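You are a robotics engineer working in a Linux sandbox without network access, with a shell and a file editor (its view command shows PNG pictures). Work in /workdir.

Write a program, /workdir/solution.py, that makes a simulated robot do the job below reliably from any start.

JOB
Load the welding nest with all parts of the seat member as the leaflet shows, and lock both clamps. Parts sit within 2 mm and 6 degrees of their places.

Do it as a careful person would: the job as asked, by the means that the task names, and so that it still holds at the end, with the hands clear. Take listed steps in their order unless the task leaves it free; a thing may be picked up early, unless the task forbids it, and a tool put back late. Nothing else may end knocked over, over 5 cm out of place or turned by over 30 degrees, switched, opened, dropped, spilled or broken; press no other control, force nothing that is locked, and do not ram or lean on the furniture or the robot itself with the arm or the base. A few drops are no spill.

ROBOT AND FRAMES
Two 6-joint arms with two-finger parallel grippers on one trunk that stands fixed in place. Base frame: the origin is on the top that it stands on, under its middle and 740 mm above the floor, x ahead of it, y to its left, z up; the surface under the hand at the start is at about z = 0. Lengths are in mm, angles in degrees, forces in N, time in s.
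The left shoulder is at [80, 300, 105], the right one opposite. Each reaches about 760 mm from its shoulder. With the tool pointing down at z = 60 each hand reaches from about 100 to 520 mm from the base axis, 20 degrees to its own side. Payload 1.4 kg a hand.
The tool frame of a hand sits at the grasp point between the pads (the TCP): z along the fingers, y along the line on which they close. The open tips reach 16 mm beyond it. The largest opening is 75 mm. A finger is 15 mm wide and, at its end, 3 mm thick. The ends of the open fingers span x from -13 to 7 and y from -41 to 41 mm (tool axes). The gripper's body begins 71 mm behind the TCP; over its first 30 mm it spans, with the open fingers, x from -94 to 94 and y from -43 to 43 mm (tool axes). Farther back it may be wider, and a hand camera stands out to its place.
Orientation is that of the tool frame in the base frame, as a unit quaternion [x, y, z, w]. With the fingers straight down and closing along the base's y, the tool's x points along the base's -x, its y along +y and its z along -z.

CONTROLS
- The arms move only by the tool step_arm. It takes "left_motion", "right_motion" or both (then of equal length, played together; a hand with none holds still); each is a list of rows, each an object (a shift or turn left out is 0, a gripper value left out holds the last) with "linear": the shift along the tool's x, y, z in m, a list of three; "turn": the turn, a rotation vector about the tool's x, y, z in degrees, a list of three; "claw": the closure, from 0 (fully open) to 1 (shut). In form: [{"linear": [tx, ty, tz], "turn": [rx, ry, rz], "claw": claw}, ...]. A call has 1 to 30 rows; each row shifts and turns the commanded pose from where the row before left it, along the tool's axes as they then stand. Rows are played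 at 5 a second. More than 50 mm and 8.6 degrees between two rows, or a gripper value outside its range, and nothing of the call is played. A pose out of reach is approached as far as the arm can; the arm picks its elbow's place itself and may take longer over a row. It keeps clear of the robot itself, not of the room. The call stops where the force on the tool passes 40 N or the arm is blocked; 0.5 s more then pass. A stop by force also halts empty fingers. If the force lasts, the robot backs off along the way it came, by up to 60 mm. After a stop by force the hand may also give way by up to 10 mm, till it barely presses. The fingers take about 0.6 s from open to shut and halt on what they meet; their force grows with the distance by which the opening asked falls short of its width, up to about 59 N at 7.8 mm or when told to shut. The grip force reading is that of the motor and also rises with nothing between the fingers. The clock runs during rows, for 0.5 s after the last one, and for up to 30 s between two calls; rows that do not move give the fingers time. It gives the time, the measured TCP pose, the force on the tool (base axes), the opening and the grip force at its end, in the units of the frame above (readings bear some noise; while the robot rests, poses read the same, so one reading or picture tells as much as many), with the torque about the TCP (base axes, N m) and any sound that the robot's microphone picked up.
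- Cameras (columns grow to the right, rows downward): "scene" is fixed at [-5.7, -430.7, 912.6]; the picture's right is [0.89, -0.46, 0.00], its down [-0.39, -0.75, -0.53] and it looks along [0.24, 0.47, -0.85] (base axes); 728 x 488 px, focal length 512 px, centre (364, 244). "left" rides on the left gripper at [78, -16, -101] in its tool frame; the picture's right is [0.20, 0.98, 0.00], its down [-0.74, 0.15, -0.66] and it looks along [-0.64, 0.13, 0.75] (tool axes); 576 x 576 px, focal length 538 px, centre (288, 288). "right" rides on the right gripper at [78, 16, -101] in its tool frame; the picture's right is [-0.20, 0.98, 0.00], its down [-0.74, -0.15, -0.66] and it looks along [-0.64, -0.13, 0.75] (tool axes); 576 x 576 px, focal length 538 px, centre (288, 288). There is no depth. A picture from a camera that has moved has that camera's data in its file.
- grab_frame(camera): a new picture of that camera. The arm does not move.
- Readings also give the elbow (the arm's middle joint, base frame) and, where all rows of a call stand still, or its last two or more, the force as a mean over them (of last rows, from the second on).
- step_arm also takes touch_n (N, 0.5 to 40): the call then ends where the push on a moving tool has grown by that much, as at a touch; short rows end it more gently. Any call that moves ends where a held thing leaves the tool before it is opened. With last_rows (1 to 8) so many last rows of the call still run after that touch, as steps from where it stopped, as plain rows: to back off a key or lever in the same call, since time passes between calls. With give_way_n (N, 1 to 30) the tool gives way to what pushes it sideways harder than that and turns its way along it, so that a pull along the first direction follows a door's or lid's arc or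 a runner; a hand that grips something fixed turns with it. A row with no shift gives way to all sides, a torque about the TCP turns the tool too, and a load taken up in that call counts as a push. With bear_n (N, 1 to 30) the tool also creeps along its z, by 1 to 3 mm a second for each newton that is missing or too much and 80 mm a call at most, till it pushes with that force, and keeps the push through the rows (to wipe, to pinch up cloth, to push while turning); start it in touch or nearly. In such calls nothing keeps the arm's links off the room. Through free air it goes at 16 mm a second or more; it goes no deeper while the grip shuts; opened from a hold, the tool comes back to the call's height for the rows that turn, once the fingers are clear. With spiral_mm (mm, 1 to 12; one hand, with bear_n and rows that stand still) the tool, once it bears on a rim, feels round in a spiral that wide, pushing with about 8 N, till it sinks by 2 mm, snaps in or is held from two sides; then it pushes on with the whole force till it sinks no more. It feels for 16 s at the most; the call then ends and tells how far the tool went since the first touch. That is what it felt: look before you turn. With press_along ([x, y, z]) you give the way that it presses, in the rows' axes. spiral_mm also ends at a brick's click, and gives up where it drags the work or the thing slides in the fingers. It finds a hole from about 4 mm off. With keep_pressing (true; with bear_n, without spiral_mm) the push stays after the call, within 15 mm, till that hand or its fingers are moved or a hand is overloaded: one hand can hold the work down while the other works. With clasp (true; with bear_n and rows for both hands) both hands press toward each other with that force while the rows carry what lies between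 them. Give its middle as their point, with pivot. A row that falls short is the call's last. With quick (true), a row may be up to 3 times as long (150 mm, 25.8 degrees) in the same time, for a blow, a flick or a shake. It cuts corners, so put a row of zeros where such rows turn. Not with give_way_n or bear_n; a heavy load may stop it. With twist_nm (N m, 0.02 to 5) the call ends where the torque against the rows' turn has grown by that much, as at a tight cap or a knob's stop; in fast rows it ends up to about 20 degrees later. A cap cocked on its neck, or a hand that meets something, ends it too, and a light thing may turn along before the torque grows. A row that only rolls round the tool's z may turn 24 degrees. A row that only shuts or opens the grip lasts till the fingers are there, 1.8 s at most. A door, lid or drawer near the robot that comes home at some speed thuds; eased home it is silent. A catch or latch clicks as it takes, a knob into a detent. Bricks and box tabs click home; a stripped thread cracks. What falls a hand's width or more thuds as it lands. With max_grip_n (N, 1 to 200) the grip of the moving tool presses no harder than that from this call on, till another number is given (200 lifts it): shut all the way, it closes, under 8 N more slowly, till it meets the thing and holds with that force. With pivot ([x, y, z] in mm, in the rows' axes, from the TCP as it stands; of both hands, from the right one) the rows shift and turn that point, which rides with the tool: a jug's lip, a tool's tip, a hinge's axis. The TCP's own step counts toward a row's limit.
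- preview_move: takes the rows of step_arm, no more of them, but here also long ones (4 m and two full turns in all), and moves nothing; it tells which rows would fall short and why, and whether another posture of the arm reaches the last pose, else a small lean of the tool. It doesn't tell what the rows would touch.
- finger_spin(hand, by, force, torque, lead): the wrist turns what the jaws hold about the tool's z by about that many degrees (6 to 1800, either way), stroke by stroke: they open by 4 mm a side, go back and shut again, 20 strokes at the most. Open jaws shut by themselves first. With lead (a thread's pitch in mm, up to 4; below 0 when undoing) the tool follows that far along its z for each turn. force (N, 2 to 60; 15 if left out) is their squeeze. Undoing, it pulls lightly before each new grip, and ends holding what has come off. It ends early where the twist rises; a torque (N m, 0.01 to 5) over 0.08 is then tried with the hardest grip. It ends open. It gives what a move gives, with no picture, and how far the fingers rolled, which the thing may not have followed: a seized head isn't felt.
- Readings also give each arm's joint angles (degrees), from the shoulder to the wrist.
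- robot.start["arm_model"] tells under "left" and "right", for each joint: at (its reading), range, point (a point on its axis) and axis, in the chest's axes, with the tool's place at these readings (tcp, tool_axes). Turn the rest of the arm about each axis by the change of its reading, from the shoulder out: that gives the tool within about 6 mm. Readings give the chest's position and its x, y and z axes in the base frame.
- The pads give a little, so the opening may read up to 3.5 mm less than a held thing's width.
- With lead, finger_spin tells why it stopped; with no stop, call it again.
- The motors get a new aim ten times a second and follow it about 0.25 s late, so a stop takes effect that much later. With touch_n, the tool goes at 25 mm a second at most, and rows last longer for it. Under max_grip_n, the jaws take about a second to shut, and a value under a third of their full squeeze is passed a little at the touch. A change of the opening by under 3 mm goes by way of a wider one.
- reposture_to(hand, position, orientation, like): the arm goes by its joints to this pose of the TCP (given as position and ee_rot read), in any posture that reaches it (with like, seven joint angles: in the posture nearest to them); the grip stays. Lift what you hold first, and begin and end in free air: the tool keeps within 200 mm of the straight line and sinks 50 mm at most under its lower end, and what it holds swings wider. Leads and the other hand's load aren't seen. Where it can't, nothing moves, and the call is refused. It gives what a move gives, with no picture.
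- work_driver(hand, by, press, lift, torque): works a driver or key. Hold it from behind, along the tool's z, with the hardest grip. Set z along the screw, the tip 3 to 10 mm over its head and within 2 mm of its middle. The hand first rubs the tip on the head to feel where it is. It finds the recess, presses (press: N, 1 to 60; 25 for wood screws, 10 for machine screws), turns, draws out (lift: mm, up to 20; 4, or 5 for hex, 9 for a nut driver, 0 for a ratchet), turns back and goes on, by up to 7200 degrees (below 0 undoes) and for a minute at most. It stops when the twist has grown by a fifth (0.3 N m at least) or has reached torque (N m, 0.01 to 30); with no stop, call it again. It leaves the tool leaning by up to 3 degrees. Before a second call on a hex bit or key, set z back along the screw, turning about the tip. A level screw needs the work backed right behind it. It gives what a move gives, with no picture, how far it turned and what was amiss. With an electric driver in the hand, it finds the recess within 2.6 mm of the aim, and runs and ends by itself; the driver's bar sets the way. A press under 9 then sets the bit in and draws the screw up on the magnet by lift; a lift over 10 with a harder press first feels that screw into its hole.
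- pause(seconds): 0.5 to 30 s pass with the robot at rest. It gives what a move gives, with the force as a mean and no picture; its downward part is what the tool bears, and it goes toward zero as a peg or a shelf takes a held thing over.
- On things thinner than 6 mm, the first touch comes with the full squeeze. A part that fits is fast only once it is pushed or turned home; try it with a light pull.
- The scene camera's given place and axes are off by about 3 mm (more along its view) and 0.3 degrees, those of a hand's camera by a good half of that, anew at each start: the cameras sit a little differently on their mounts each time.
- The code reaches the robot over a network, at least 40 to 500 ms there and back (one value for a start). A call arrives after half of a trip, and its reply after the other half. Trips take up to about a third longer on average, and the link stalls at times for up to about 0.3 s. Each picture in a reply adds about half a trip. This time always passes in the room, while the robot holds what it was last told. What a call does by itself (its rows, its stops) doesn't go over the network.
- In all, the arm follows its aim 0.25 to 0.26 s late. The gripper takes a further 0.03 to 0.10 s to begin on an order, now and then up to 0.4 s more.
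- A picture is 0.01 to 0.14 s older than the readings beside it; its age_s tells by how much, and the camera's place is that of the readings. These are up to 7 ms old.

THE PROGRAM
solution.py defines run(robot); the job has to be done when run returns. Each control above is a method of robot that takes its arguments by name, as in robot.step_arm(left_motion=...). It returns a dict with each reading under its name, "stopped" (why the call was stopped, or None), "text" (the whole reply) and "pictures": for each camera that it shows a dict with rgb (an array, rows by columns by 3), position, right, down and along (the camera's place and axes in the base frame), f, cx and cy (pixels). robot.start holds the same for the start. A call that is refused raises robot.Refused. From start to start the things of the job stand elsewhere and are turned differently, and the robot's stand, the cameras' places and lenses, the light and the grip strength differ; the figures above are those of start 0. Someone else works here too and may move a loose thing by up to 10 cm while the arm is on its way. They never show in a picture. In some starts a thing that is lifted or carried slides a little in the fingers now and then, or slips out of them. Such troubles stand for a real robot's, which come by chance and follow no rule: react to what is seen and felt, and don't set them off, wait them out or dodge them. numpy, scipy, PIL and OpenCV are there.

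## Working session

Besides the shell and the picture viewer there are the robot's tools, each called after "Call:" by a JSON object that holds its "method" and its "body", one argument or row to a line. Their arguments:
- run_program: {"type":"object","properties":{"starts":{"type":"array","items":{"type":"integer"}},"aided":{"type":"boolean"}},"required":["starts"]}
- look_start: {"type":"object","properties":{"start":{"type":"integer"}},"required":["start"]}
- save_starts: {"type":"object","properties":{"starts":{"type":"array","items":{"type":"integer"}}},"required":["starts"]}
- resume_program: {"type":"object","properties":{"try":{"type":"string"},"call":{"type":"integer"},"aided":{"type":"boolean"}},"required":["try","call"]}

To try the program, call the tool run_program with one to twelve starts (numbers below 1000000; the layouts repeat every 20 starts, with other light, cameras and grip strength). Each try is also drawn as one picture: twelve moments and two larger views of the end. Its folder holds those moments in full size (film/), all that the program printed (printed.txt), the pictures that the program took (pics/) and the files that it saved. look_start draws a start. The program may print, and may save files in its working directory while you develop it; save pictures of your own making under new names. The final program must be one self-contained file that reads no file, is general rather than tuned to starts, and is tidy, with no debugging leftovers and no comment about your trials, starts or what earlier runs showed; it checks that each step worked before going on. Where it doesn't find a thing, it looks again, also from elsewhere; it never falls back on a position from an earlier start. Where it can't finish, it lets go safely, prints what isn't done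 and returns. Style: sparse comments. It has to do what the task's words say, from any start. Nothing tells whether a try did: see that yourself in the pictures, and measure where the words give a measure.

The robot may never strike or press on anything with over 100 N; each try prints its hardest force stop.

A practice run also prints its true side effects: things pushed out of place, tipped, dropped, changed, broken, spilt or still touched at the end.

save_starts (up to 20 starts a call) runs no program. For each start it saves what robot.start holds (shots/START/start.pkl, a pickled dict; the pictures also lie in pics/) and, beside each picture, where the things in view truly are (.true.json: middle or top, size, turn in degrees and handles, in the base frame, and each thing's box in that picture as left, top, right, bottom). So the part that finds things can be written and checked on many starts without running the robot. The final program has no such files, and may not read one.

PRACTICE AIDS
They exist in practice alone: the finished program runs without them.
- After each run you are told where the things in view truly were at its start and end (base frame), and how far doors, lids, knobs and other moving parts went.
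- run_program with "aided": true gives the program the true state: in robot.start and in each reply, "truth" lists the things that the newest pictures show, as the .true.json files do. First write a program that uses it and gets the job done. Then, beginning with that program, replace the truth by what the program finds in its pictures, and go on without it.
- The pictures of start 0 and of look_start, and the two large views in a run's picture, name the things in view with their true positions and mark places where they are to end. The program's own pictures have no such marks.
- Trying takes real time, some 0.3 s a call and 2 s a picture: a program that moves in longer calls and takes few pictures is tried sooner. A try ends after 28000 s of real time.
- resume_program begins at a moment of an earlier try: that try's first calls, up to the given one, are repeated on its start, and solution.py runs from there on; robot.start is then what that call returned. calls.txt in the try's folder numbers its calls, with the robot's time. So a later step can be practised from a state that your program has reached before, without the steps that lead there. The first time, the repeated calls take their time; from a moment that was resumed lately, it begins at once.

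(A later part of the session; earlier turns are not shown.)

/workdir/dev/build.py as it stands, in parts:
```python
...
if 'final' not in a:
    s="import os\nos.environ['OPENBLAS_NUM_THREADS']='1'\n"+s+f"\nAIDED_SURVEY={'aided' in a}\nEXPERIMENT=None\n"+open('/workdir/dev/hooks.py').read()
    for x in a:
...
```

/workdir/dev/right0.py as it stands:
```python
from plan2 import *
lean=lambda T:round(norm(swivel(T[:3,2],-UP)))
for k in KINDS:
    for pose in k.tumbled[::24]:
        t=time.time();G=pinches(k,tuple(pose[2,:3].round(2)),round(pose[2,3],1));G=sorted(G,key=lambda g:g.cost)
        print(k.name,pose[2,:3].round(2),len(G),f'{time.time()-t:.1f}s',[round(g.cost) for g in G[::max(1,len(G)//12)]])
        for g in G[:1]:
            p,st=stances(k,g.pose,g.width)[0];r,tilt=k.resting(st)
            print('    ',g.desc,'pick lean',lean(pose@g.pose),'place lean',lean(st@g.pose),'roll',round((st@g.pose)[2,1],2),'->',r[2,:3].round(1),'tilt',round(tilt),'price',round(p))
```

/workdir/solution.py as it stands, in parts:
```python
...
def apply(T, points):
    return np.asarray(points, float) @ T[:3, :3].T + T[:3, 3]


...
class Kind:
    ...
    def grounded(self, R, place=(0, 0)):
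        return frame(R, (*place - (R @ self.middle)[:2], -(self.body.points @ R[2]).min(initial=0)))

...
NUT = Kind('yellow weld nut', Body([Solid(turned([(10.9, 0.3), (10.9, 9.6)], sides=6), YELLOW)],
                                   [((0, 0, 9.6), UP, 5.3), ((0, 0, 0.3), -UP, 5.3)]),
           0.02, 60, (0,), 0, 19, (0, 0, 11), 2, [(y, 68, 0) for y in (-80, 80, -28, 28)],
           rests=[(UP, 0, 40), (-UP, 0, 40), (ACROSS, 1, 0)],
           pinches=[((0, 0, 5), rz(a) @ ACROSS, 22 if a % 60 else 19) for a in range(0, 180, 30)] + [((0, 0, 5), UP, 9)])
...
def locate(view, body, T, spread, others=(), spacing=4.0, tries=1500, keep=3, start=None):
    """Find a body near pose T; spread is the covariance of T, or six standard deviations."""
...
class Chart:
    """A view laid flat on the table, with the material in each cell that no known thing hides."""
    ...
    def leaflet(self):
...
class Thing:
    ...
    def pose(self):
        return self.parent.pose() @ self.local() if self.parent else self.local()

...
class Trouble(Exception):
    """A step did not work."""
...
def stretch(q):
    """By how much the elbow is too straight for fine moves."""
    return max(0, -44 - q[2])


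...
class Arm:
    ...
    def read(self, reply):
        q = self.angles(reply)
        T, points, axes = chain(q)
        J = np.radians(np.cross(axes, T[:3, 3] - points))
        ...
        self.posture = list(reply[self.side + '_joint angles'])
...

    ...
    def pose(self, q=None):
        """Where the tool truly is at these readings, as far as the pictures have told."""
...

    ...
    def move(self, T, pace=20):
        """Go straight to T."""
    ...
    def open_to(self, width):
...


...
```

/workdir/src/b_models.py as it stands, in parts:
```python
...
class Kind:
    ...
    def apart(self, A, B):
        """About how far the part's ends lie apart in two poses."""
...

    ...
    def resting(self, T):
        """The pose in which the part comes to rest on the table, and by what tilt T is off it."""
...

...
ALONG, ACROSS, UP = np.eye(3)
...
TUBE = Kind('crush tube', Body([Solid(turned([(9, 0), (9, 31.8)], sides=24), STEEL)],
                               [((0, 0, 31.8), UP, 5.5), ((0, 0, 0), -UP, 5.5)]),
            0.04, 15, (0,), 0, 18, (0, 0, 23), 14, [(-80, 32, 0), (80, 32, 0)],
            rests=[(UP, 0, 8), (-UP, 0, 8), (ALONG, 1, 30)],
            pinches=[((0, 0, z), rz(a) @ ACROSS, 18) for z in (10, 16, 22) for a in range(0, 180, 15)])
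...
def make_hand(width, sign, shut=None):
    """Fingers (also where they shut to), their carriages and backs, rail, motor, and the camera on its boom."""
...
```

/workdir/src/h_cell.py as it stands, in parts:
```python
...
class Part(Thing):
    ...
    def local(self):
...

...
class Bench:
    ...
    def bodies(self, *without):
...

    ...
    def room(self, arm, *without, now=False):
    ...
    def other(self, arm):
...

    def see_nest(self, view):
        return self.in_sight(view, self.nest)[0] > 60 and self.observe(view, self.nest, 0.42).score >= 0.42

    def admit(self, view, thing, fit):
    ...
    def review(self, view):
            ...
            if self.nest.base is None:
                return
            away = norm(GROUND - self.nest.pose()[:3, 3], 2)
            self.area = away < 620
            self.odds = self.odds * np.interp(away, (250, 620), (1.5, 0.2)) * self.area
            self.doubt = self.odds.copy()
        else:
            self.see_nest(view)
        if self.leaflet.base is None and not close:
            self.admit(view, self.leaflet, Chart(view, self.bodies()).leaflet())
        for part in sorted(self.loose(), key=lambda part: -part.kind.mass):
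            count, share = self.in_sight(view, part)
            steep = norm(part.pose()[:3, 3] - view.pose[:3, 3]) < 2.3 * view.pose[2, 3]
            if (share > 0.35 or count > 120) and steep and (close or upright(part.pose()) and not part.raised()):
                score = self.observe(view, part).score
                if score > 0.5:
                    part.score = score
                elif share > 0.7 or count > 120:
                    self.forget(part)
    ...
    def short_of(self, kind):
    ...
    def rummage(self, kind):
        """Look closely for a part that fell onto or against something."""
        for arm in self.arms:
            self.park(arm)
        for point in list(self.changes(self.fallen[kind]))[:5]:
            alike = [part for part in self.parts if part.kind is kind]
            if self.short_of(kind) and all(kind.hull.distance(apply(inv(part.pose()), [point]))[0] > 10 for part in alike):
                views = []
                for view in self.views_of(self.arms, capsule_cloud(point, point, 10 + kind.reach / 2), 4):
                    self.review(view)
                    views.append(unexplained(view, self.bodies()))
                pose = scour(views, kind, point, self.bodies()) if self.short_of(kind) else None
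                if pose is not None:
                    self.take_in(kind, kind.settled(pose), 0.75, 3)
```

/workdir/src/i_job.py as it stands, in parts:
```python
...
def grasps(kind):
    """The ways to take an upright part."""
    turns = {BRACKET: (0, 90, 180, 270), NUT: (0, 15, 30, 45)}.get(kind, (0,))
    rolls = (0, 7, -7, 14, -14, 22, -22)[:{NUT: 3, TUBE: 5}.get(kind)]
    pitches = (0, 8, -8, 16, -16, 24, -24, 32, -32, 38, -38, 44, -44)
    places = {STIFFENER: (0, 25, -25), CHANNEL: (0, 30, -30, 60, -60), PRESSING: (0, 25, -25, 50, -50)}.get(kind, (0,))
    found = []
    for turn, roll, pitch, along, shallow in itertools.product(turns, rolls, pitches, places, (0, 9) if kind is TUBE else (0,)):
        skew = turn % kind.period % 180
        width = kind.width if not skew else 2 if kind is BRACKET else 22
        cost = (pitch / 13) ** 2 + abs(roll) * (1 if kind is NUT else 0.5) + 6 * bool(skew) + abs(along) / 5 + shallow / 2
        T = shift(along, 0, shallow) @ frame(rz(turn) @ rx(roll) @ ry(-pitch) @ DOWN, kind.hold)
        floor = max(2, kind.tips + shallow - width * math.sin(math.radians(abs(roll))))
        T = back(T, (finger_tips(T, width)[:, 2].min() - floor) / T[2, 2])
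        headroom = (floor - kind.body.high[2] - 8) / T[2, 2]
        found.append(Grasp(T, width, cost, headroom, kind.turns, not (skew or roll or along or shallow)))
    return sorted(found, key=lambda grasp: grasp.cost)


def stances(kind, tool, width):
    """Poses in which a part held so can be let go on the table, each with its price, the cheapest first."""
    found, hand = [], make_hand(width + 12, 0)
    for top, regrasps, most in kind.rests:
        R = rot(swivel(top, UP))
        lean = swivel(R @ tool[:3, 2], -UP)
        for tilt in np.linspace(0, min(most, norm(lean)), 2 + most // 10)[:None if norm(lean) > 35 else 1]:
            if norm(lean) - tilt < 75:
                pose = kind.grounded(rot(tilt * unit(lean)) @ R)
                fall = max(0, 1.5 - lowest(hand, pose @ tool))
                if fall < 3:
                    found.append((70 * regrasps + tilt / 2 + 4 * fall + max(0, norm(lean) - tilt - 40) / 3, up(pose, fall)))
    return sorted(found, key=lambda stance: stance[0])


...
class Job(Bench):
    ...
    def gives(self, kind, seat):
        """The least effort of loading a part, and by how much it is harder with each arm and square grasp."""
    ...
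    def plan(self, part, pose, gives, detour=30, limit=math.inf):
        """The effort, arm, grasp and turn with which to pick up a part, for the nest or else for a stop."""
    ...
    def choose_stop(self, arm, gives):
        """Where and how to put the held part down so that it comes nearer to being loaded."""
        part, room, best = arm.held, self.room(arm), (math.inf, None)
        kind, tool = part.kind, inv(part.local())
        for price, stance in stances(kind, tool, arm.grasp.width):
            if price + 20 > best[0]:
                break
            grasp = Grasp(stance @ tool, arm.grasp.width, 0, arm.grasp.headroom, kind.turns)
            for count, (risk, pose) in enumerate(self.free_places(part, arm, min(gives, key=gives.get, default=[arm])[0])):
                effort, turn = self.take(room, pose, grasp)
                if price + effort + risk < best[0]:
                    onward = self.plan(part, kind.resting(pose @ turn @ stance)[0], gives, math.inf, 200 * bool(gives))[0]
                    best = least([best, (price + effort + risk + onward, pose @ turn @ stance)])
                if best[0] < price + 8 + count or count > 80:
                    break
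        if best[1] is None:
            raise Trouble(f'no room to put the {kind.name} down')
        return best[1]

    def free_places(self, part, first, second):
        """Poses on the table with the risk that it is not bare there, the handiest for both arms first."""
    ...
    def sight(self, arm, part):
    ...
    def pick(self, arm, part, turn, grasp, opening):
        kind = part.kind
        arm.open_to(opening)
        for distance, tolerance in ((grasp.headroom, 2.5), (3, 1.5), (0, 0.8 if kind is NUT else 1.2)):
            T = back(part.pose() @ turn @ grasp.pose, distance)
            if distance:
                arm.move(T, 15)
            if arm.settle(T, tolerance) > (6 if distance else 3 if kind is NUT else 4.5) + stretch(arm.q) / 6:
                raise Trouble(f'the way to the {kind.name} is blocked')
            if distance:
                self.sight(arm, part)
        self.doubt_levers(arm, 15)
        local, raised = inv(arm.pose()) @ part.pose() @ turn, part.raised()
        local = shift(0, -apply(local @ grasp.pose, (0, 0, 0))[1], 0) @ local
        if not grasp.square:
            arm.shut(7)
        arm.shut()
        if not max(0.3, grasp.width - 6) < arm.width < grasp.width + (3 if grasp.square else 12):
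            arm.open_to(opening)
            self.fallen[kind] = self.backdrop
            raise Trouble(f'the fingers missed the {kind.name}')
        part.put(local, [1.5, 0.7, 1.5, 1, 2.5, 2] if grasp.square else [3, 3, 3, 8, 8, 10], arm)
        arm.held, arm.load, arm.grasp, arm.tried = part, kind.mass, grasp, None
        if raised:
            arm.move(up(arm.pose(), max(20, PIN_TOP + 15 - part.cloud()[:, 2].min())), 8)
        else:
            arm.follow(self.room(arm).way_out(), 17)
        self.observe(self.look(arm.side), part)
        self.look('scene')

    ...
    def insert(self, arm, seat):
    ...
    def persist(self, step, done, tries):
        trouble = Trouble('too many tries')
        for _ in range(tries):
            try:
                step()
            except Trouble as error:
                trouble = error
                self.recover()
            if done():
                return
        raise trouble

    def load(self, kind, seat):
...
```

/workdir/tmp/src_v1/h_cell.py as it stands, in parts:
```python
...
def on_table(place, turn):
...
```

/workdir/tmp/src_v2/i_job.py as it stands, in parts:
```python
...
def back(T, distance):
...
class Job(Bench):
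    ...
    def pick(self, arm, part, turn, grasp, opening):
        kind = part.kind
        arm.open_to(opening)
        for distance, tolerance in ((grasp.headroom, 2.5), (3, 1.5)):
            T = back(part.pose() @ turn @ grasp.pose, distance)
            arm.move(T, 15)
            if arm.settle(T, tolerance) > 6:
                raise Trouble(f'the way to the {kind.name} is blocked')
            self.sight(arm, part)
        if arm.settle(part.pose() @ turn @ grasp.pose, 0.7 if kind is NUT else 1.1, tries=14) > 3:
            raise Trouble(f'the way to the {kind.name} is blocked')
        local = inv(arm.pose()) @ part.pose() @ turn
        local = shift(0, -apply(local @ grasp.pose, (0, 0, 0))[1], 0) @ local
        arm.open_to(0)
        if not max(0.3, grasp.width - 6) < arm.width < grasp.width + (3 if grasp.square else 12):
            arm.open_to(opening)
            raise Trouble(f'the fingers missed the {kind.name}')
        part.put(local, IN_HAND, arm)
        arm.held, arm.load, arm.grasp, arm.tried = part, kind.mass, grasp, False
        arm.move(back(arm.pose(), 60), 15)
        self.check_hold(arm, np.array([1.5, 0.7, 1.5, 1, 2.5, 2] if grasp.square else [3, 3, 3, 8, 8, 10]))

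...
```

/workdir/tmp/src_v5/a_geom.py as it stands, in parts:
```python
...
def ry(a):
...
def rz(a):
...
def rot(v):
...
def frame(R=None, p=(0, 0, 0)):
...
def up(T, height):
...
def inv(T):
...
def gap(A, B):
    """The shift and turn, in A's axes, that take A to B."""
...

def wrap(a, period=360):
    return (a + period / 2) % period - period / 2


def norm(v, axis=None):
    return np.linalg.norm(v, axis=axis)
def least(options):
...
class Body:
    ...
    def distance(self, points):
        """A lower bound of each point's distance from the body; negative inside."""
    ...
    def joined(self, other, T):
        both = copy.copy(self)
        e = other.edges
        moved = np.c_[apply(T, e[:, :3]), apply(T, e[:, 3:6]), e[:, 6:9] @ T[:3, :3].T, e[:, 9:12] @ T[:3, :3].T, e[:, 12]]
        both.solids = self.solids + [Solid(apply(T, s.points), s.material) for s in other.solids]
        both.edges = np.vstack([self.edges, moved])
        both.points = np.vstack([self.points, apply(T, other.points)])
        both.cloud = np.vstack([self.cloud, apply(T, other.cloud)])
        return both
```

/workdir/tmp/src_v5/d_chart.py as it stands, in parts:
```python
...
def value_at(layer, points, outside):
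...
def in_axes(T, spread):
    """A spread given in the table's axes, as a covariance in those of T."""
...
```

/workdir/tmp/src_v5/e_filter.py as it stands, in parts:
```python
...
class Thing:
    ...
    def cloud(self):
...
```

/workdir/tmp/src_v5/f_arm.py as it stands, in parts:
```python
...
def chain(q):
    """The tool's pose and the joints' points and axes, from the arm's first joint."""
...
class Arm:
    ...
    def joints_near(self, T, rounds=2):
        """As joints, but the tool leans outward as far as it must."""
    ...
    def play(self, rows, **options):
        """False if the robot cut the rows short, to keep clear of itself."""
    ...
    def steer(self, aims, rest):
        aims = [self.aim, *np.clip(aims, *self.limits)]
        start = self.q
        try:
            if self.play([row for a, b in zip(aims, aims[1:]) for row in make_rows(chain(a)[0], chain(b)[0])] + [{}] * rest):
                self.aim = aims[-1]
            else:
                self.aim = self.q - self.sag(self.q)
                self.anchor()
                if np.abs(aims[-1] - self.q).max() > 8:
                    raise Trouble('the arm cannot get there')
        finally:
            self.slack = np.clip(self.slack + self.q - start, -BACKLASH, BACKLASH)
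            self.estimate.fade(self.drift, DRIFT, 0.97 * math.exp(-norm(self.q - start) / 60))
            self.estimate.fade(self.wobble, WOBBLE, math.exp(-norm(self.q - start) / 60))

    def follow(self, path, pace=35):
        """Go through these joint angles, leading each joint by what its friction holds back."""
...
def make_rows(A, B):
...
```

```bash
cd /workdir; cat src/c_vision.py; sed -n 110,142p src/a_geom.py
```

```text
# ---------------------------------------------------------------- fitting models to pictures

def chroma(rgb):
    rgb = np.asarray(rgb, np.float32)
    r, g, b = rgb[..., 0], rgb[..., 1], rgb[..., 2]
    return np.stack([r - g, b - (r + g) / 2], -1) / (r + g + b + 20)[..., None]


class View:
    """A picture with its camera; blind marks the pixels where something is in the way."""

    def __init__(self, picture, pose=None):
        self.rgb = np.asarray(picture['rgb'], np.float32)
        self.height, self.width = self.rgb.shape[:2]
        self.f, self.centre = picture['f'], np.array([picture['cx'], picture['cy']]) - 0.5
        axes = Rotation.from_matrix(np.c_[picture['right'], picture['down'], picture['along']])
        self.pose = frame(axes.as_matrix(), picture['position']) if pose is None else pose
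        self.blind = np.zeros((self.height, self.width), bool)
        self.cache = {}

    def project(self, points):
        local = (points - self.pose[:3, 3]) @ self.pose[:3, :3]
        return self.f * local[..., :2] / np.maximum(local[..., 2:], 1) + self.centre

    def rays(self, pixels):
        flat = (np.asarray(pixels, float) - self.centre) / self.f
        return flat @ self.pose[:3, :2].T + self.pose[:3, 2]

    def on_plane(self, pixels, z):
        rays = self.rays(pixels)
        return self.pose[:3, 3] + rays * (z - self.pose[2, 3]) / np.minimum(rays[..., 2:], -1e-3)

    def shows(self, pixels, border=4):
        u, v = np.rint(pixels).astype(int).T
        inside = (u >= border) & (v >= border) & (u < self.width - border) & (v < self.height - border)
        return inside & ~self.blind[v.clip(0, self.height - 1), u.clip(0, self.width - 1)]

    def cover(self, points, grow=0):
        """Mark what lies behind the hull of these points as unseen."""
        points = points[(points - self.pose[:3, 3]) @ self.pose[:3, 2] > 10]
        if len(points) > 2:
            hull = cv2.convexHull(np.rint(self.project(points)).astype(np.int32))
            cv2.fillConvexPoly(self.blind.view(np.uint8), hull, 1)
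            cv2.polylines(self.blind.view(np.uint8), [hull], True, 1, 2 * grow + 1)

    def cast(self, pixels, bodies):
        """Depth and material of the first thing on each pixel's ray."""
        depth, material = np.full(len(pixels), 1e5), np.full(len(pixels), TABLE)
        rays = self.rays(pixels)
        u, v = pixels.T

        def covered(points):
            outline = self.project(points)
            (u0, v0), (u1, v1) = outline.min(0), outline.max(0)
            return np.flatnonzero((u >= u0) & (u <= u1) & (v >= v0) & (v <= v1))

        for body, T in bodies:
            if not len(covered(apply(T, body.points))):
                continue
            eye, local = apply(inv(T), self.pose[:3, 3]), rays @ T[:3, :3]
            for solid in body.solids:
                near = covered(apply(T, solid.points))
                if not len(near):
                    continue
                slope = local[near] @ solid.planes[:, :3].T + 1e-12
                t = -(solid.planes[:, :3] @ eye + solid.planes[:, 3]) / slope
                enter, leave = np.where(slope < 0, t, 0).max(1), np.where(slope > 0, t, 1e6).min(1)
                hit = (enter < leave) & (enter < depth[near]) & (leave > 0)
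                depth[near[hit]], material[near[hit]] = enter[hit], solid.material
        return depth, material

    def slopes(self, blur):
        """Steps of brightness and of the two chroma channels along columns and rows."""
        if blur not in self.cache:
            soft = cv2.GaussianBlur(self.rgb, (0, 0), blur)
            layers = np.dstack([np.log(soft.sum(2) + 40), chroma(soft)])
            gain = 2.5 * math.hypot(blur, 1.0) / 8
            both = [cv2.Sobel(layers, cv2.CV_32F, k, 1 - k, scale=gain) for k in (1, 0)]
            self.cache[blur] = np.dstack(both) * ~self.blind[..., None]
        return self.cache[blur]


class Outline:
    """Points on the edges of a body that a view should show, with the colour step across each."""

    def __init__(self, view, body, T, others=(), spacing=5.0):
        self.view = view
        eye = apply(inv(T), view.pose[:3, 3])
        e = body.edges
        front = [((eye - e[:, :3]) * e[:, k:k + 3]).sum(1) > 0 for k in (6, 9)]
        e = e[(front[0] != front[1]) | (front[0] & (e[:, 12] > 0))]
        a, along = e[:, :3], e[:, 3:6] - e[:, :3]
        sight = a + along / 2 - eye
        length = np.minimum(view.f * norm(np.cross(along, sight), 1) / (sight ** 2).sum(1), 900)
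        length *= np.minimum(1, body.long_edge / norm(along, 1)) ** 0.7
        ends = np.cumsum(length)
        marks = np.arange(spacing / 2, ends[-1], spacing)
        which = np.searchsorted(ends, marks)
        points = a[which] + along[which] * (1 - (ends[which] - marks) / length[which])[:, None]
        ahead = points + 0.1 * unit(along[which])
        pixels = view.project(apply(T, points))
        depth = (apply(T, points) - view.pose[:3, 3]) @ view.pose[:3, 2]
        keep = view.cast(pixels, [(body, T)])[0] > depth - 0.7
        self.possible = max(1, keep.sum())
        keep &= view.shows(pixels) & (depth > 30)
        keep[keep] = view.cast(pixels[keep], others)[0] > depth[keep] - 3
        points, ahead, pixels, depth = points[keep], ahead[keep], pixels[keep], depth[keep]
        normals = unit(view.project(apply(T, ahead)) - pixels)[:, ::-1] * (1, -1)
        beside = np.vstack([pixels + 1.5 * normals, pixels - 1.5 * normals])
        beyond, materials = (x.reshape(2, -1) for x in view.cast(beside, [(body, T), *others]))
        keep = (beyond.min(0) > depth - 25) & ((materials[0] != materials[1]) | SHEET[materials[0]])
        self.points, self.ahead, self.normals = points[keep], ahead[keep], normals[keep]
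        self.materials = materials[:, keep]
        self.step = TINTS[self.materials[0]] - TINTS[self.materials[1]]
        size = norm(self.step, 1)
        glossy = body.solids[0].material == YELLOW
        self.probe = ((1 + glossy) * self.step / np.maximum(size, 0.03)[:, None] ** 2).astype(np.float32)
        self.glare = np.float32([glossy, -glossy]) @ (self.materials == YELLOW)
        self.coloured = np.interp(size, [0, 0.02, 0.06, 0.1], [0, 0.35, 0.35, 0.65 if glossy else 0.9]).astype(np.float32)

    def __len__(self):
        return len(self.points)

    def evidence(self, slopes, normals, pick=slice(None)):
        """How much the slopes (..., points, 6) look like each point's edge, from -1 to 1."""
        across = slopes[..., :3] * normals[:, :1] + slopes[..., 3:] * normals[:, 1:]
        along = slopes[..., 0] * normals[:, 1] - slopes[..., 3] * normals[:, 0]
        bright = np.maximum(np.abs(across[..., 0]) - np.abs(along), 0) ** 2
        tint = 1.6 * (across[..., 1] * self.probe[pick, 0] + across[..., 2] * self.probe[pick, 1])
        tint = np.clip(np.maximum(tint, 3 * across[..., 0] * self.glare[pick] - 1), -1, 1)
        return (1 - self.coloured[pick]) * bright / (bright + 0.005) + self.coloured[pick] * tint

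    def scores(self, T, moves, blur, most=160):
        view = self.view
        pick = np.linspace(0, len(self) - 1, min(most, len(self))).astype(int)
        M = inv(view.pose) @ T
        turns = (M[:3, :3] @ rot(moves[:, 3:])).astype(np.float32)
        local = turns @ self.points[pick].T.astype(np.float32) + apply(M, moves[:, :3]).astype(np.float32)[..., None]
        scale = np.float32(view.f) / np.maximum(local[:, 2], 1)
        u = (local[:, 0] * scale + np.float32(view.centre[0] + 0.5)).astype(int).clip(0, view.width - 1)
        v = (local[:, 1] * scale + np.float32(view.centre[1] + 0.5)).astype(int).clip(0, view.height - 1)
        slopes = view.slopes(blur).reshape(-1, 6).take(v * view.width + u, 0)
        return self.evidence(slopes, self.normals[pick].astype(np.float32), pick).mean(1)

    def match(self, T, reach):
        """Edges near each point: their offsets and weights, and how a nudge of T moves the point."""
        view = self.view
        pixels = view.project(apply(T, self.points))
        normals = unit(view.project(apply(T, self.ahead)) - pixels)[:, ::-1] * (1, -1)
        steps = np.arange(-reach, reach + 0.1, 0.5)
        grid = (pixels + steps[:, None, None] * normals).astype(np.float32)
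        worth = self.evidence(cv2.remap(view.slopes(1.0), grid, None, cv2.INTER_LINEAR), normals)
        if 'soft' not in view.cache:
            view.cache['soft'] = cv2.GaussianBlur(view.rgb, (0, 0), 0.7) @ OPPONENT
        side = (1.5 * normals[:, ::-1] * (1, -1)).astype(np.float32)
        profile = sum(cv2.remap(view.cache['soft'], grid + k * side, None, cv2.INTER_CUBIC,
                                borderMode=cv2.BORDER_REPLICATE) for k in (-1, 0, 1))
        change = ndimage.gaussian_filter1d(profile, 1.0, 0, order=1, mode='nearest') ** 2
        strength = np.sqrt(change[..., 0] * (1 - self.coloured) ** 2 + change[..., 1:].sum(2))
        before, here, after = strength[:-2], strength[1:-1], strength[2:]
        peak = (here > before) & (here >= after)
        offsets = steps[1:-1, None] + 0.25 * peak * (after - before) / np.maximum(2 * here - before - after, 1e-6)
        weights = peak * np.maximum(worth[1:-1], 0) ** 2 * np.sqrt(here / (strength.max(0) + 1e-6))
        moved = [view.project(apply(nudge(T, d), self.points)) for d in 0.01 * np.eye(6)]
        return offsets, weights, 100 * ((np.array(moved) - pixels) * normals).sum(2).T


class Fit:
    def __init__(self, pose, score=0.0, share=0.0, count=0, information=np.zeros((6, 6))):
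        self.pose, self.score, self.share, self.count, self.information = pose, score, share, count, information


def nearest_edges(offsets, weights, expected, spread):
    odds = weights * np.exp(-0.5 * ((offsets - expected) / spread) ** 2)
    total = odds.sum(0) + 1e-9
    return (odds * offsets).sum(0) / total, total / (total + 0.08)


def polish(view, body, T, centre, stiffness, others=(), spacing=4.0):
    """Pull a nearly right pose onto the edges, against a spring that ties it to centre."""
    for spreads in ((2.5, 2.0, 1.5, 1.2), (1.2, 0.9, 0.7, 0.7, 0.7)):
        outline = Outline(view, body, T, others, spacing)
        if len(outline) < 8:
            return Fit(T)
        offsets, weights, J = outline.match(T, 3 * math.ceil(spreads[0]))
        d, away = np.zeros(6), gap(centre, T)
        for spread in spreads:
            target, trust = nearest_edges(offsets, weights, J @ d, spread)
            weighted = J.T * trust / (0.7 ** 2 * max(1, trust.sum() / 60))
            information = weighted @ J
            d = np.linalg.solve(information + stiffness, weighted @ target - stiffness @ away)
        T = nudge(T, d)
    score = outline.scores(T, np.zeros((1, 6)), 1.0, 2000)[0]
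    return Fit(T, math.sqrt(max(score, 0) * trust.mean()), len(outline) / outline.possible, len(outline), information)


def locate(view, body, T, spread, others=(), spacing=4.0, tries=1500, keep=3, start=None):
    """Find a body near pose T; spread is the covariance of T, or six standard deviations."""
    spread = np.asarray(spread, float)
    covariance = (np.diag(spread ** 2) if spread.ndim == 1 else spread) + 1e-6 * np.eye(6)
    root, stiffness = np.linalg.cholesky(covariance), np.linalg.inv(covariance)
    if start is not None:
        return polish(view, body, start, T, stiffness, others, spacing)
    outline = Outline(view, body, T, others, spacing)
    if len(outline) < 8:
        return Fit(T)
    pixels = view.project(apply(T, outline.points))
    flow = np.array([(view.project(apply(nudge(T, 0.01 * d), outline.points)) - pixels).ravel() for d in root.T]) * 100
    gains, ways = np.linalg.eigh(flow @ flow.T / len(outline))
    random = np.random.default_rng(0)
    draws = random.normal(size=(tries, 6)) * random.uniform(0.3, 1.6, (tries, 1))
    size = norm(pixels.std(0))
    for blur in [b for b in (5.0, 2.5) if b < min(math.sqrt(gains[-1]), size / 4)] + [1.0]:
        jitter = ways * np.minimum(0.6, 1.2 * blur / np.sqrt(np.abs(gains) + 1e-9))
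        for _ in range(2):
            value = outline.scores(T, draws @ root.T, blur) - 0.002 * (draws ** 2).sum(1)
            best = distinct(draws[np.argsort(-value)[:200]], ways * np.sqrt(np.abs(gains)), 1.5 * blur, 12)
            draws = np.vstack([best, np.repeat(best, 30, 0) + random.normal(size=(30 * len(best), 6)) @ jitter.T])
    starts = distinct(best, ways * np.sqrt(np.abs(gains)), 3.0, keep)
    fits = [polish(view, body, nudge(T, root @ s), T, stiffness, others, spacing) for s in starts]
    return max(fits, key=lambda f: f.score - 0.002 * gap(T, f.pose) @ stiffness @ gap(T, f.pose))


def distinct(draws, metric, apart, most):
    places, free, kept = draws @ metric, np.ones(len(draws), bool), []
    while free.any() and len(kept) < most:
        kept.append(free.argmax())
        free &= norm(places - places[kept[-1]], 1) > apart
    return draws[kept]

def off_segment(points, a, b):
    t = np.clip((points - a) @ (b - a) / ((b - a) @ (b - a)), 0, 1)
    return norm(points - a - t[:, None] * (b - a), 1)


def box(x, y, z, bevel=0):
    corners = np.array(list(itertools.product(x, y, z)), float)
    inward = bevel * np.sign(corners.mean(0) - corners)
    return np.vstack([corners + inward * (1 - axis) for axis in np.eye(3)]) if bevel else corners


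def turned(profile, x=0, y=0, sides=16):
    a = np.arange(sides) * 2 * np.pi / sides
    return np.vstack([np.c_[x + r * np.cos(a), y + r * np.sin(a), np.full(sides, z)] for r, z in profile])


class Solid:
    """A convex piece with its face planes and edges (both ends, both faces' normals)."""

    def __init__(self, points, material):
        points = np.asarray(points, float)
        hull = ConvexHull(points)
        self.points, self.material = points[hull.vertices], material
        self.planes = hull.equations[np.unique(hull.equations.round(4), axis=0, return_index=True)[1]]
        self.edges = []
        for face, (corners, others) in enumerate(zip(hull.simplices, hull.neighbors)):
            for k, other in enumerate(others):
                n1, n2 = hull.equations[face, :3], hull.equations[other, :3]
                if other > face and n1 @ n2 < 0.9999:
                    self.edges.append((points[corners[k - 1]], points[corners[k - 2]], n1, n2))
```

```bash
cd /workdir; cat > tmp/e.py <<'EOF'
import sys;sys.path.insert(0,'/workdir/dev');from ed import *
sub('h_cell.py','''        if self.leaflet.base is None and not close:
            self.admit(view, self.leaflet, Chart(view, self.bodies()).leaflet())
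''','''        if not close and (self.leaflet.base is None or self.gone(view, self.leaflet)):
            self.admit(view, self.leaflet, Chart(view, self.bodies(self.leaflet)).leaflet())
''','''    def see_nest(self, view):
''','''    def gone(self, view, thing):
        fit = locate(view, thing.body, thing.pose(), on_table(6, 2), self.bodies(thing), tries=300)
        return fit.share > 0.5 and fit.score < 0.45

    def see_nest(self, view):
''')
sub('i_job.py','''                if fall < 3:
''','''                if fall < 3 and apply(pose - kind.grounded(R), kind.middle)[2] < 45:
''','''        for distance, tolerance in ((grasp.headroom, 2.5), (3, 1.5), (0, 0.8 if kind is NUT else 1.2)):
            T = back(part.pose() @ turn @ grasp.pose, distance)
            if distance:
                arm.move(T, 15)
            if arm.settle(T, tolerance) > (6 if distance else 3 if kind is NUT else 4.5) + stretch(arm.q) / 6:
                raise Trouble(f'the way to the {kind.name} is blocked')
            if distance:
                self.sight(arm, part)
''','''        for distance, tolerance in ((grasp.headroom, 2.5), (3, 1.5)):
            arm.move(goal(distance), 15)
            settle(distance, tolerance, 6)
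            self.sight(arm, part)
        settle(0, *(0.8, 3) if kind is NUT else (1.2, 4.5))
''','''        kind = part.kind
        arm.open_to(opening)
''','''        kind = part.kind

        def goal(distance):
            return back(part.pose() @ turn @ grasp.pose, distance)

        def settle(distance, tolerance, limit):
            if arm.settle(goal(distance), tolerance) > limit + stretch(arm.q) / 6:
                raise Trouble(f'the way to the {kind.name} is blocked')

        arm.open_to(opening)
''')
EOF
python3 tmp/e.py; python3 dev/right0.py | grep -- "->" | sed 's/.*pick lean/pick/' | tr '\n' ';'; echo; python3 dev/build.py final; python3 - <<'EOF'
import ast,re,collections
s=open('/workdir/solution.py').read();t=ast.parse(s)
names={n.name for n in ast.walk(t) if isinstance(n,(ast.FunctionDef,ast.ClassDef))}|{n.attr for n in ast.walk(t) if isinstance(n,ast.Attribute) and isinstance(n.ctx,ast.Store)}|{n.id for n in ast.walk(t) if isinstance(n,ast.Name) and isinstance(n.ctx,ast.Store)}
print([n for n in names if len(re.findall(r'\b'+n+r'\b',s))<2])
print(collections.Counter(len(l)//5*5 for l in s.split('\n') if len(l)>115))
import pickle,glob
for d in sorted(glob.glob('/workdir/runs/02[5-9]*')):
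    L=pickle.load(open(d+'/log.pkl','rb'));print(d[14:],[(v['n'],round(o['score'],2)) for v in L['views'] for o in v['obs'] if o['name']=='leaflet'],end=' ')
EOF
python3 dev/build.py
```

```text
pick 12 place lean 71 roll 0.95 -> [0. 0. 1.] tilt 19 price 20;pick 0 place lean 0 roll 0.0 -> [ 0. -0. -1.] tilt 0 price 140;pick 38 place lean 52 roll 0.0 -> [0. 0. 1.] tilt 0 price 4;pick 0 place lean 30 roll 0.0 -> [0. 0. 1.] tilt 0 price 0;pick 24 place lean 36 roll 0.0 -> [0. 0. 1.] tilt 0 price 0;pick 32 place lean 50 roll -0.0 -> [0. 0. 1.] tilt 7 price 7;pick 12 place lean 67 roll 0.92 -> [0. 0. 1.] tilt 23 price 20;pick 32 place lean 58 roll 0.0 -> [-1.  0. -0.] tilt 0 price 76;pick 0 place lean 0 roll 0.0 -> [ 0. -0. -1.] tilt 0 price 140;pick 32 place lean 50 roll 0.0 -> [0. 0. 1.] tilt 8 price 7;pick 32 place lean 50 roll 0.0 -> [0. 0. 1.] tilt 8 price 7;pick 32 place lean 41 roll 0.0 -> [-0.  0.  1.] tilt 17 price 9;pick 44 place lean 58 roll 0.0 -> [0. 0. 1.] tilt 60 price 36;pick 32 place lean 42 roll -0.0 -> [-0.  0.  1.] tilt 16 price 9;pick 24 place lean 6 roll 0.0 -> [0. 0. 1.] tilt 0 price 0;pick 12 place lean 40 roll -0.0 -> [0. 0. 1.] tilt 8 price 8;
2126 lines
['__len__', 'run', 'wrap']
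Counter({120: 25, 115: 20, 125: 8, 135: 1, 130: 1})
025_start11 [(3, 0.83)] 025_start12 [(3, 0.9)] 025_start13 [(3, 0.88)] 025_start14 [(3, 0.89)] 025_start15 [(3, 0.92)] 025_start16 [(3, 0.84)] 025_start19 [(3, 0.8)] 025_start5 [(3, 0.87)] 025_start9 [(3, 0.86)] 026_start0 [(3, 0.88)] 026_start1 [(3, 0.87)] 026_start4 [(3, 0.91)] 026_start6 [(3, 0.91)] 027_start22 [(3, 0.78)] 027_start23 [(3, 0.87)] 027_start27 [(3, 0.87)] 027_start8 [(3, 0.89)] 028_start11 [(3, 0.83)] 028_start15 [(3, 0.92)] 028_start19 [(3, 0.8)] 029_start20 [(3, 0.83)] 029_start21 [(3, 0.87)] 029_start24 [(3, 0.86)] 029_start25 [(3, 0.91)] 029_start26 [(3, 0.88)] 029_start28 [(3, 0.81)] 029_start29 [(3, 0.85)] 029_start30 [(3, 0.9)] 029_start31 [(3, 0.89)] 029_start32 [(3, 0.83)] 2271 lines
```

```bash
cd /workdir; cat > tmp/e.py <<'EOF'
import sys;sys.path.insert(0,'/workdir/dev');from ed import *
sub('i_job.py','''                if fall < 3 and apply(pose - kind.grounded(R), kind.middle)[2] < 45:
''','''                if fall < 3:
''')
sub('a_geom.py','''def wrap(a, period=360):
    return (a + period / 2) % period - period / 2


''','')
EOF
python3 tmp/e.py; grep -l "wrap(" dev/*.py; awk 'length>120{print FILENAME":"FNR":"$0}' src/*.py | sed 's/src\///'
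```

```text
dev/det1.py
dev/plan1.py
a_geom.py:171:        moved = np.c_[apply(T, e[:, :3]), apply(T, e[:, 3:6]), e[:, 6:9] @ T[:3, :3].T, e[:, 9:12] @ T[:3, :3].T, e[:, 12]]
b_models.py:90:        return min(norm(d[:3]) + math.radians(norm(d[3:])) * self.reach for d in (gap(A @ turn, B) for turn in self.turns))
b_models.py:118:               pinches=[((x, 0, 9), ACROSS, 44) for x in (0, 45, -45, 98, -98)] + [((0, y, 9), UP, 18) for y in (-20, 20)])
b_models.py:137:               + [((x, y, 1), UP, 2) for x, y in ((10, 8), (10, -8), (-28, 0))] + [((47, y, 18), ALONG, 2) for y in (0, 8, -8)])
b_models.py:142:           pinches=[((0, 0, 5), rz(a) @ ACROSS, 22 if a % 60 else 19) for a in range(0, 180, 30)] + [((0, 0, 5), UP, 9)])
b_models.py:153:    pieces += [[(x, s * (width / 2 + y), z) for x, z in ((-5, 9), (-13, 9), (-38, -14), (-73, -59), (-40, -59)) for y in (0, 3)]
c_vision.py:119:        self.coloured = np.interp(size, [0, 0.02, 0.06, 0.1], [0, 0.35, 0.35, 0.65 if glossy else 0.9]).astype(np.float32)
d_chart.py:146:        return shown / (len(within) + 1), (within == kind.material).sum() / shown - (around == kind.material).sum() / (len(around) + 1)
d_chart.py:150:        fits = [locate(self.view, kind.body, T, in_axes(T, [4, 4, lift, tilt, tilt, 4 + 200 / kind.reach]), self.known, 3.0, tries, 2)
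d_chart.py:200:        fits = [locate(self.view, body, T @ frame(rz(yaw)), [spread, spread, 3, 0.5, 0.5, 9], self.known) for yaw in yaws]
e_filter.py:31:        noise = blur ** 2 * block_diag(np.eye(3) + np.outer(sight, sight) * (2 / size) ** 2, np.eye(3) * (120 / size) ** 2)
f_arm.py:122:        return [(shoulder, elbow, 47), (elbow, bend, 52), (bend, wrist, 48), (wrist, hand, 48), (hand, hand + 45 * axes[4], 42)]
f_arm.py:184:            if self.play([row for a, b in zip(aims, aims[1:]) for row in make_rows(chain(a)[0], chain(b)[0])] + [{}] * rest):
f_arm.py:268:    return [{'linear': (rot(-way[3:] * k / count) @ way[:3] / count / 1000).tolist(), 'turn': (way[3:] / count).tolist()}
h_cell.py:213:            known = any(p.kind is kind and kind.apart(p.pose(), pose) < 12 for p in rivals + self.phantoms * (not close))
h_cell.py:280:            points = [apply(self.nest.pose() @ c.at(angle), c.body.cloud[::20]) for c in doubtful for angle in (c.angle, 45)]
h_cell.py:334:            if self.short_of(kind) and all(kind.hull.distance(apply(inv(part.pose()), [point]))[0] > 10 for part in alike):
i_job.py:7:        self.pose, self.width, self.cost, self.headroom, self.turns, self.square = pose, width, cost, headroom, turns, square
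i_job.py:23:    for turn, roll, pitch, along, shallow in itertools.product(turns, rolls, pitches, places, (0, 9) if kind is TUBE else (0,)):
i_job.py:26:        cost = (pitch / 13) ** 2 + abs(roll) * (1 if kind is NUT else 0.5) + 6 * bool(skew) + abs(along) / 5 + shallow / 2
i_job.py:46:                    found.append((70 * regrasps + tilt / 2 + 4 * fall + max(0, norm(lean) - tilt - 40) / 3, up(pose, fall)))
i_job.py:79:            effort = room.effort([T, back(T, grasp.headroom)], back(T, 65), make_hand(opening, room.arm.sign, grasp.width))
i_job.py:138:            for count, (risk, pose) in enumerate(self.free_places(part, arm, min(gives, key=gives.get, default=[arm])[0])):
i_job.py:141:                    onward = self.plan(part, kind.resting(pose @ turn @ stance)[0], gives, math.inf, 200 * bool(gives))[0]
i_job.py:158:        cost += 250 / (gaps + 1) + 400 / (tall + 1) + norm(grid - part.pose()[:2, 3], 1) / 300 + value_at(risks, grid, 2000) / 10
i_job.py:262:            merit = far.score * min(1, far.count / (fit.count + 1)) ** 0.5 - 0.015 * slide @ np.linalg.solve(wide, slide)
i_job.py:340:        path = [tips @ frame(ry(-4), (x, 0, z)) @ inv(tips) @ arm.pose() for x, z in ((-1, 14), (-3, 28), (-10, height))]
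i_job.py:354:                    fit = locate(view, part.body, up(part.pose(), 10), (4, 4, 12, 6, 6, 6), self.bodies(part), tries=8000)
i_job.py:450:        cost, arm, first, last = least((a + b + abs(q - p - np.clip(sweep, -24, 24)) / 4 + (p / 20) ** 2, room.arm, p, q)
```

```bash
cd /workdir; cat > tmp/e.py <<'EOF'
import sys;sys.path.insert(0,'/workdir/dev');from ed import *
sub('a_geom.py','''        e = other.edges
        moved = np.c_[apply(T, e[:, :3]), apply(T, e[:, 3:6]), e[:, 6:9] @ T[:3, :3].T, e[:, 9:12] @ T[:3, :3].T, e[:, 12]]
''','''        e, R = other.edges, T[:3, :3]
        moved = np.c_[apply(T, e[:, :3]), apply(T, e[:, 3:6]), e[:, 6:9] @ R.T, e[:, 9:12] @ R.T, e[:, 12]]
''')
sub('b_models.py','''        return min(norm(d[:3]) + math.radians(norm(d[3:])) * self.reach for d in (gap(A @ turn, B) for turn in self.turns))
''','''        gaps = (gap(A @ turn, B) for turn in self.turns)
        return min(norm(d[:3]) + math.radians(norm(d[3:])) * self.reach for d in gaps)
''',''' for x in (0, 45, -45, 98, -98)] + [((0, y, 9)''',''' for x in (0, 45, -45, 98, -98)]
               + [((0, y, 9)''',
'''(-28, 0))] + [((47, y, 18)''','''(-28, 0))]
               + [((47, y, 18)''',
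'''range(0, 180, 30)] + [((0, 0, 5), UP, 9)])''','''range(0, 180, 30)]
           + [((0, 0, 5), UP, 9)])''',
'''    pieces += [[(x, s * (width / 2 + y), z) for x, z in ((-5, 9), (-13, 9), (-38, -14), (-73, -59), (-40, -59)) for y in (0, 3)]
               for s in (-1, 1)]
''','''    ridge = ((-5, 9), (-13, 9), (-38, -14), (-73, -59), (-40, -59))
    pieces += [[(x, s * (width / 2 + y), z) for x, z in ridge for y in (0, 3)] for s in (-1, 1)]
''')
sub('c_vision.py','''        self.coloured = np.interp(size, [0, 0.02, 0.06, 0.1], [0, 0.35, 0.35, 0.65 if glossy else 0.9]).astype(np.float32)
''','''        self.coloured = np.float32(np.interp(size, [0, 0.02, 0.06, 0.1], [0, 0.35, 0.35, 0.65 if glossy else 0.9]))
''')
sub('d_chart.py','''        return shown / (len(within) + 1), (within == kind.material).sum() / shown - (around == kind.material).sum() / (len(around) + 1)
''','''        spill = (around == kind.material).sum() / (len(around) + 1)
        return shown / (len(within) + 1), (within == kind.material).sum() / shown - spill
''','''        fits = [locate(self.view, kind.body, T, in_axes(T, [4, 4, lift, tilt, tilt, 4 + 200 / kind.reach]), self.known, 3.0, tries, 2)
''','''        turn = 4 + 200 / kind.reach
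        fits = [locate(self.view, kind.body, T, in_axes(T, [4, 4, lift, tilt, tilt, turn]), self.known, 3.0, tries, 2)
''','''        fits = [locate(self.view, body, T @ frame(rz(yaw)), [spread, spread, 3, 0.5, 0.5, 9], self.known) for yaw in yaws]
''','''        fits = [locate(self.view, body, T @ frame(rz(yaw)), [spread, spread, 3, 0.5, 0.5, 9], self.known)
                for yaw in yaws]
''')
sub('e_filter.py','''        noise = blur ** 2 * block_diag(np.eye(3) + np.outer(sight, sight) * (2 / size) ** 2, np.eye(3) * (120 / size) ** 2)
        prior = H @ self.covariance @ H.T + noise
''','''        noise = block_diag(np.eye(3) + np.outer(sight, sight) * (2 / size) ** 2, np.eye(3) * (120 / size) ** 2)
        prior = H @ self.covariance @ H.T + blur ** 2 * noise
''')
sub('f_arm.py','''(wrist, hand, 48), (hand, hand''','''(wrist, hand, 48),
                (hand, hand''','''        start = self.q
        try:
            if self.play([row for a, b in zip(aims, aims[1:]) for row in make_rows(chain(a)[0], chain(b)[0])] + [{}] * rest):
''','''        rows = [row for a, b in zip(aims, aims[1:]) for row in make_rows(chain(a)[0], chain(b)[0])]
        start = self.q
        try:
            if self.play(rows + [{}] * rest):
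''','''    return [{'linear': (rot(-way[3:] * k / count) @ way[:3] / count / 1000).tolist(), 'turn': (way[3:] / count).tolist()}
            for k in range(count)]''','''    step, turn = way[:3] / count / 1000, way[3:] / count
    return [{'linear': (rot(-k * turn) @ step).tolist(), 'turn': turn.tolist()} for k in range(count)]''')
sub('h_cell.py','''            known = any(p.kind is kind and kind.apart(p.pose(), pose) < 12 for p in rivals + self.phantoms * (not close))
''','''            phantoms = [] if close else self.phantoms
            known = any(p.kind is kind and kind.apart(p.pose(), pose) < 12 for p in rivals + phantoms)
''','''c.body.cloud[::20]) for c in doubtful for angle in (c.angle, 45)]''','''c.body.cloud[::20])
                      for c in doubtful for angle in (c.angle, 45)]''',
'''            alike = [part for part in self.parts if part.kind is kind]
            if self.short_of(kind) and all(kind.hull.distance(apply(inv(part.pose()), [point]))[0] > 10 for part in alike):
''','''            alike = [part.pose() for part in self.parts if part.kind is kind]
            if self.short_of(kind) and all(kind.hull.distance(apply(inv(T), [point]))[0] > 10 for T in alike):
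''')
sub('i_job.py','''        self.pose, self.width, self.cost, self.headroom, self.turns, self.square = pose, width, cost, headroom, turns, square
''','''        self.pose, self.width, self.cost, self.headroom = pose, width, cost, headroom
        self.turns, self.square = turns, square
''','''    found = []
    for turn, roll, pitch, along, shallow in itertools.product(turns, rolls, pitches, places, (0, 9) if kind is TUBE else (0,)):
''','''    shallows = (0, 9) if kind is TUBE else (0,)
    found = []
    for turn, roll, pitch, along, shallow in itertools.product(turns, rolls, pitches, places, shallows):
''','''        cost = (pitch / 13) ** 2 + abs(roll) * (1 if kind is NUT else 0.5) + 6 * bool(skew) + abs(along) / 5 + shallow / 2
''','''        cost = (pitch / 13) ** 2 + abs(roll) / (1 if kind is NUT else 2) + 6 * bool(skew) + abs(along) / 5 + shallow / 2
''','''                    found.append((70 * regrasps + tilt / 2 + 4 * fall + max(0, norm(lean) - tilt - 40) / 3, up(pose, fall)))
''','''                    price = 70 * regrasps + tilt / 2 + 4 * fall + max(0, norm(lean) - tilt - 40) / 3
                    found.append((price, up(pose, fall)))
''','''            effort = room.effort([T, back(T, grasp.headroom)], back(T, 65), make_hand(opening, room.arm.sign, grasp.width))
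''','''            hand = make_hand(opening, room.arm.sign, grasp.width)
            effort = room.effort([T, back(T, grasp.headroom)], back(T, 65), hand)
''','''        kind, tool = part.kind, inv(part.local())
''','''        kind, tool, loader = part.kind, inv(part.local()), min(gives, key=gives.get, default=[arm])[0]
''','''enumerate(self.free_places(part, arm, min(gives, key=gives.get, default=[arm])[0])):''','''enumerate(self.free_places(part, arm, loader)):''',
'''                    onward = self.plan(part, kind.resting(pose @ turn @ stance)[0], gives, math.inf, 200 * bool(gives))[0]
                    best = least([best, (price + effort + risk + onward, pose @ turn @ stance)])
''','''                    stop = pose @ turn @ stance
                    onward = self.plan(part, kind.resting(stop)[0], gives, math.inf, 200)[0] if gives else 0
                    best = least([best, (price + effort + risk + onward, stop)])
''','''        cost += 250 / (gaps + 1) + 400 / (tall + 1) + norm(grid - part.pose()[:2, 3], 1) / 300 + value_at(risks, grid, 2000) / 10
''','''        cost += 250 / (gaps + 1) + 400 / (tall + 1) + norm(grid - part.pose()[:2, 3], 1) / 300
        cost += value_at(risks, grid, 2000) / 10
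''','''            merit = far.score * min(1, far.count / (fit.count + 1)) ** 0.5 - 0.015 * slide @ np.linalg.solve(wide, slide)
''','''            merit = far.score * min(1, far.count / (fit.count + 1)) ** 0.5
            merit -= 0.015 * slide @ np.linalg.solve(wide, slide)
''','''        path = [tips @ frame(ry(-4), (x, 0, z)) @ inv(tips) @ arm.pose() for x, z in ((-1, 14), (-3, 28), (-10, height))]
        arm.follow([arm.joints_near(T) for T in path], 12)
''','''        path = [tips @ frame(ry(-4), (x, 0, z)) for x, z in ((-1, 14), (-3, 28), (-10, height))]
        arm.follow([arm.joints_near(T @ inv(tips) @ arm.pose()) for T in path], 12)
''','''                    fit = locate(view, part.body, up(part.pose(), 10), (4, 4, 12, 6, 6, 6), self.bodies(part), tries=8000)
''','''                    above = up(part.pose(), 10)
                    fit = locate(view, part.body, above, (4, 4, 12, 6, 6, 6), self.bodies(part), tries=8000)
''','''        cost, arm, first, last = least((a + b + abs(q - p - np.clip(sweep, -24, 24)) / 4 + (p / 20) ** 2, room.arm, p, q)
''','''        tilt = np.clip(sweep, -24, 24)
        cost, arm, first, last = least((a + b + abs(q - p - tilt) / 4 + (p / 20) ** 2, room.arm, p, q)
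''','''            except Trouble as error:
                trouble = error
''','''            except (Trouble, np.linalg.LinAlgError) as error:
                trouble = Trouble(error)
''')
EOF
python3 tmp/e.py; awk 'length>120{print FILENAME":"FNR":"$0}' src/*.py; python3 dev/build.py; python3 -c "exec(open('solution.py').read())"
```

```text
2287 lines
```

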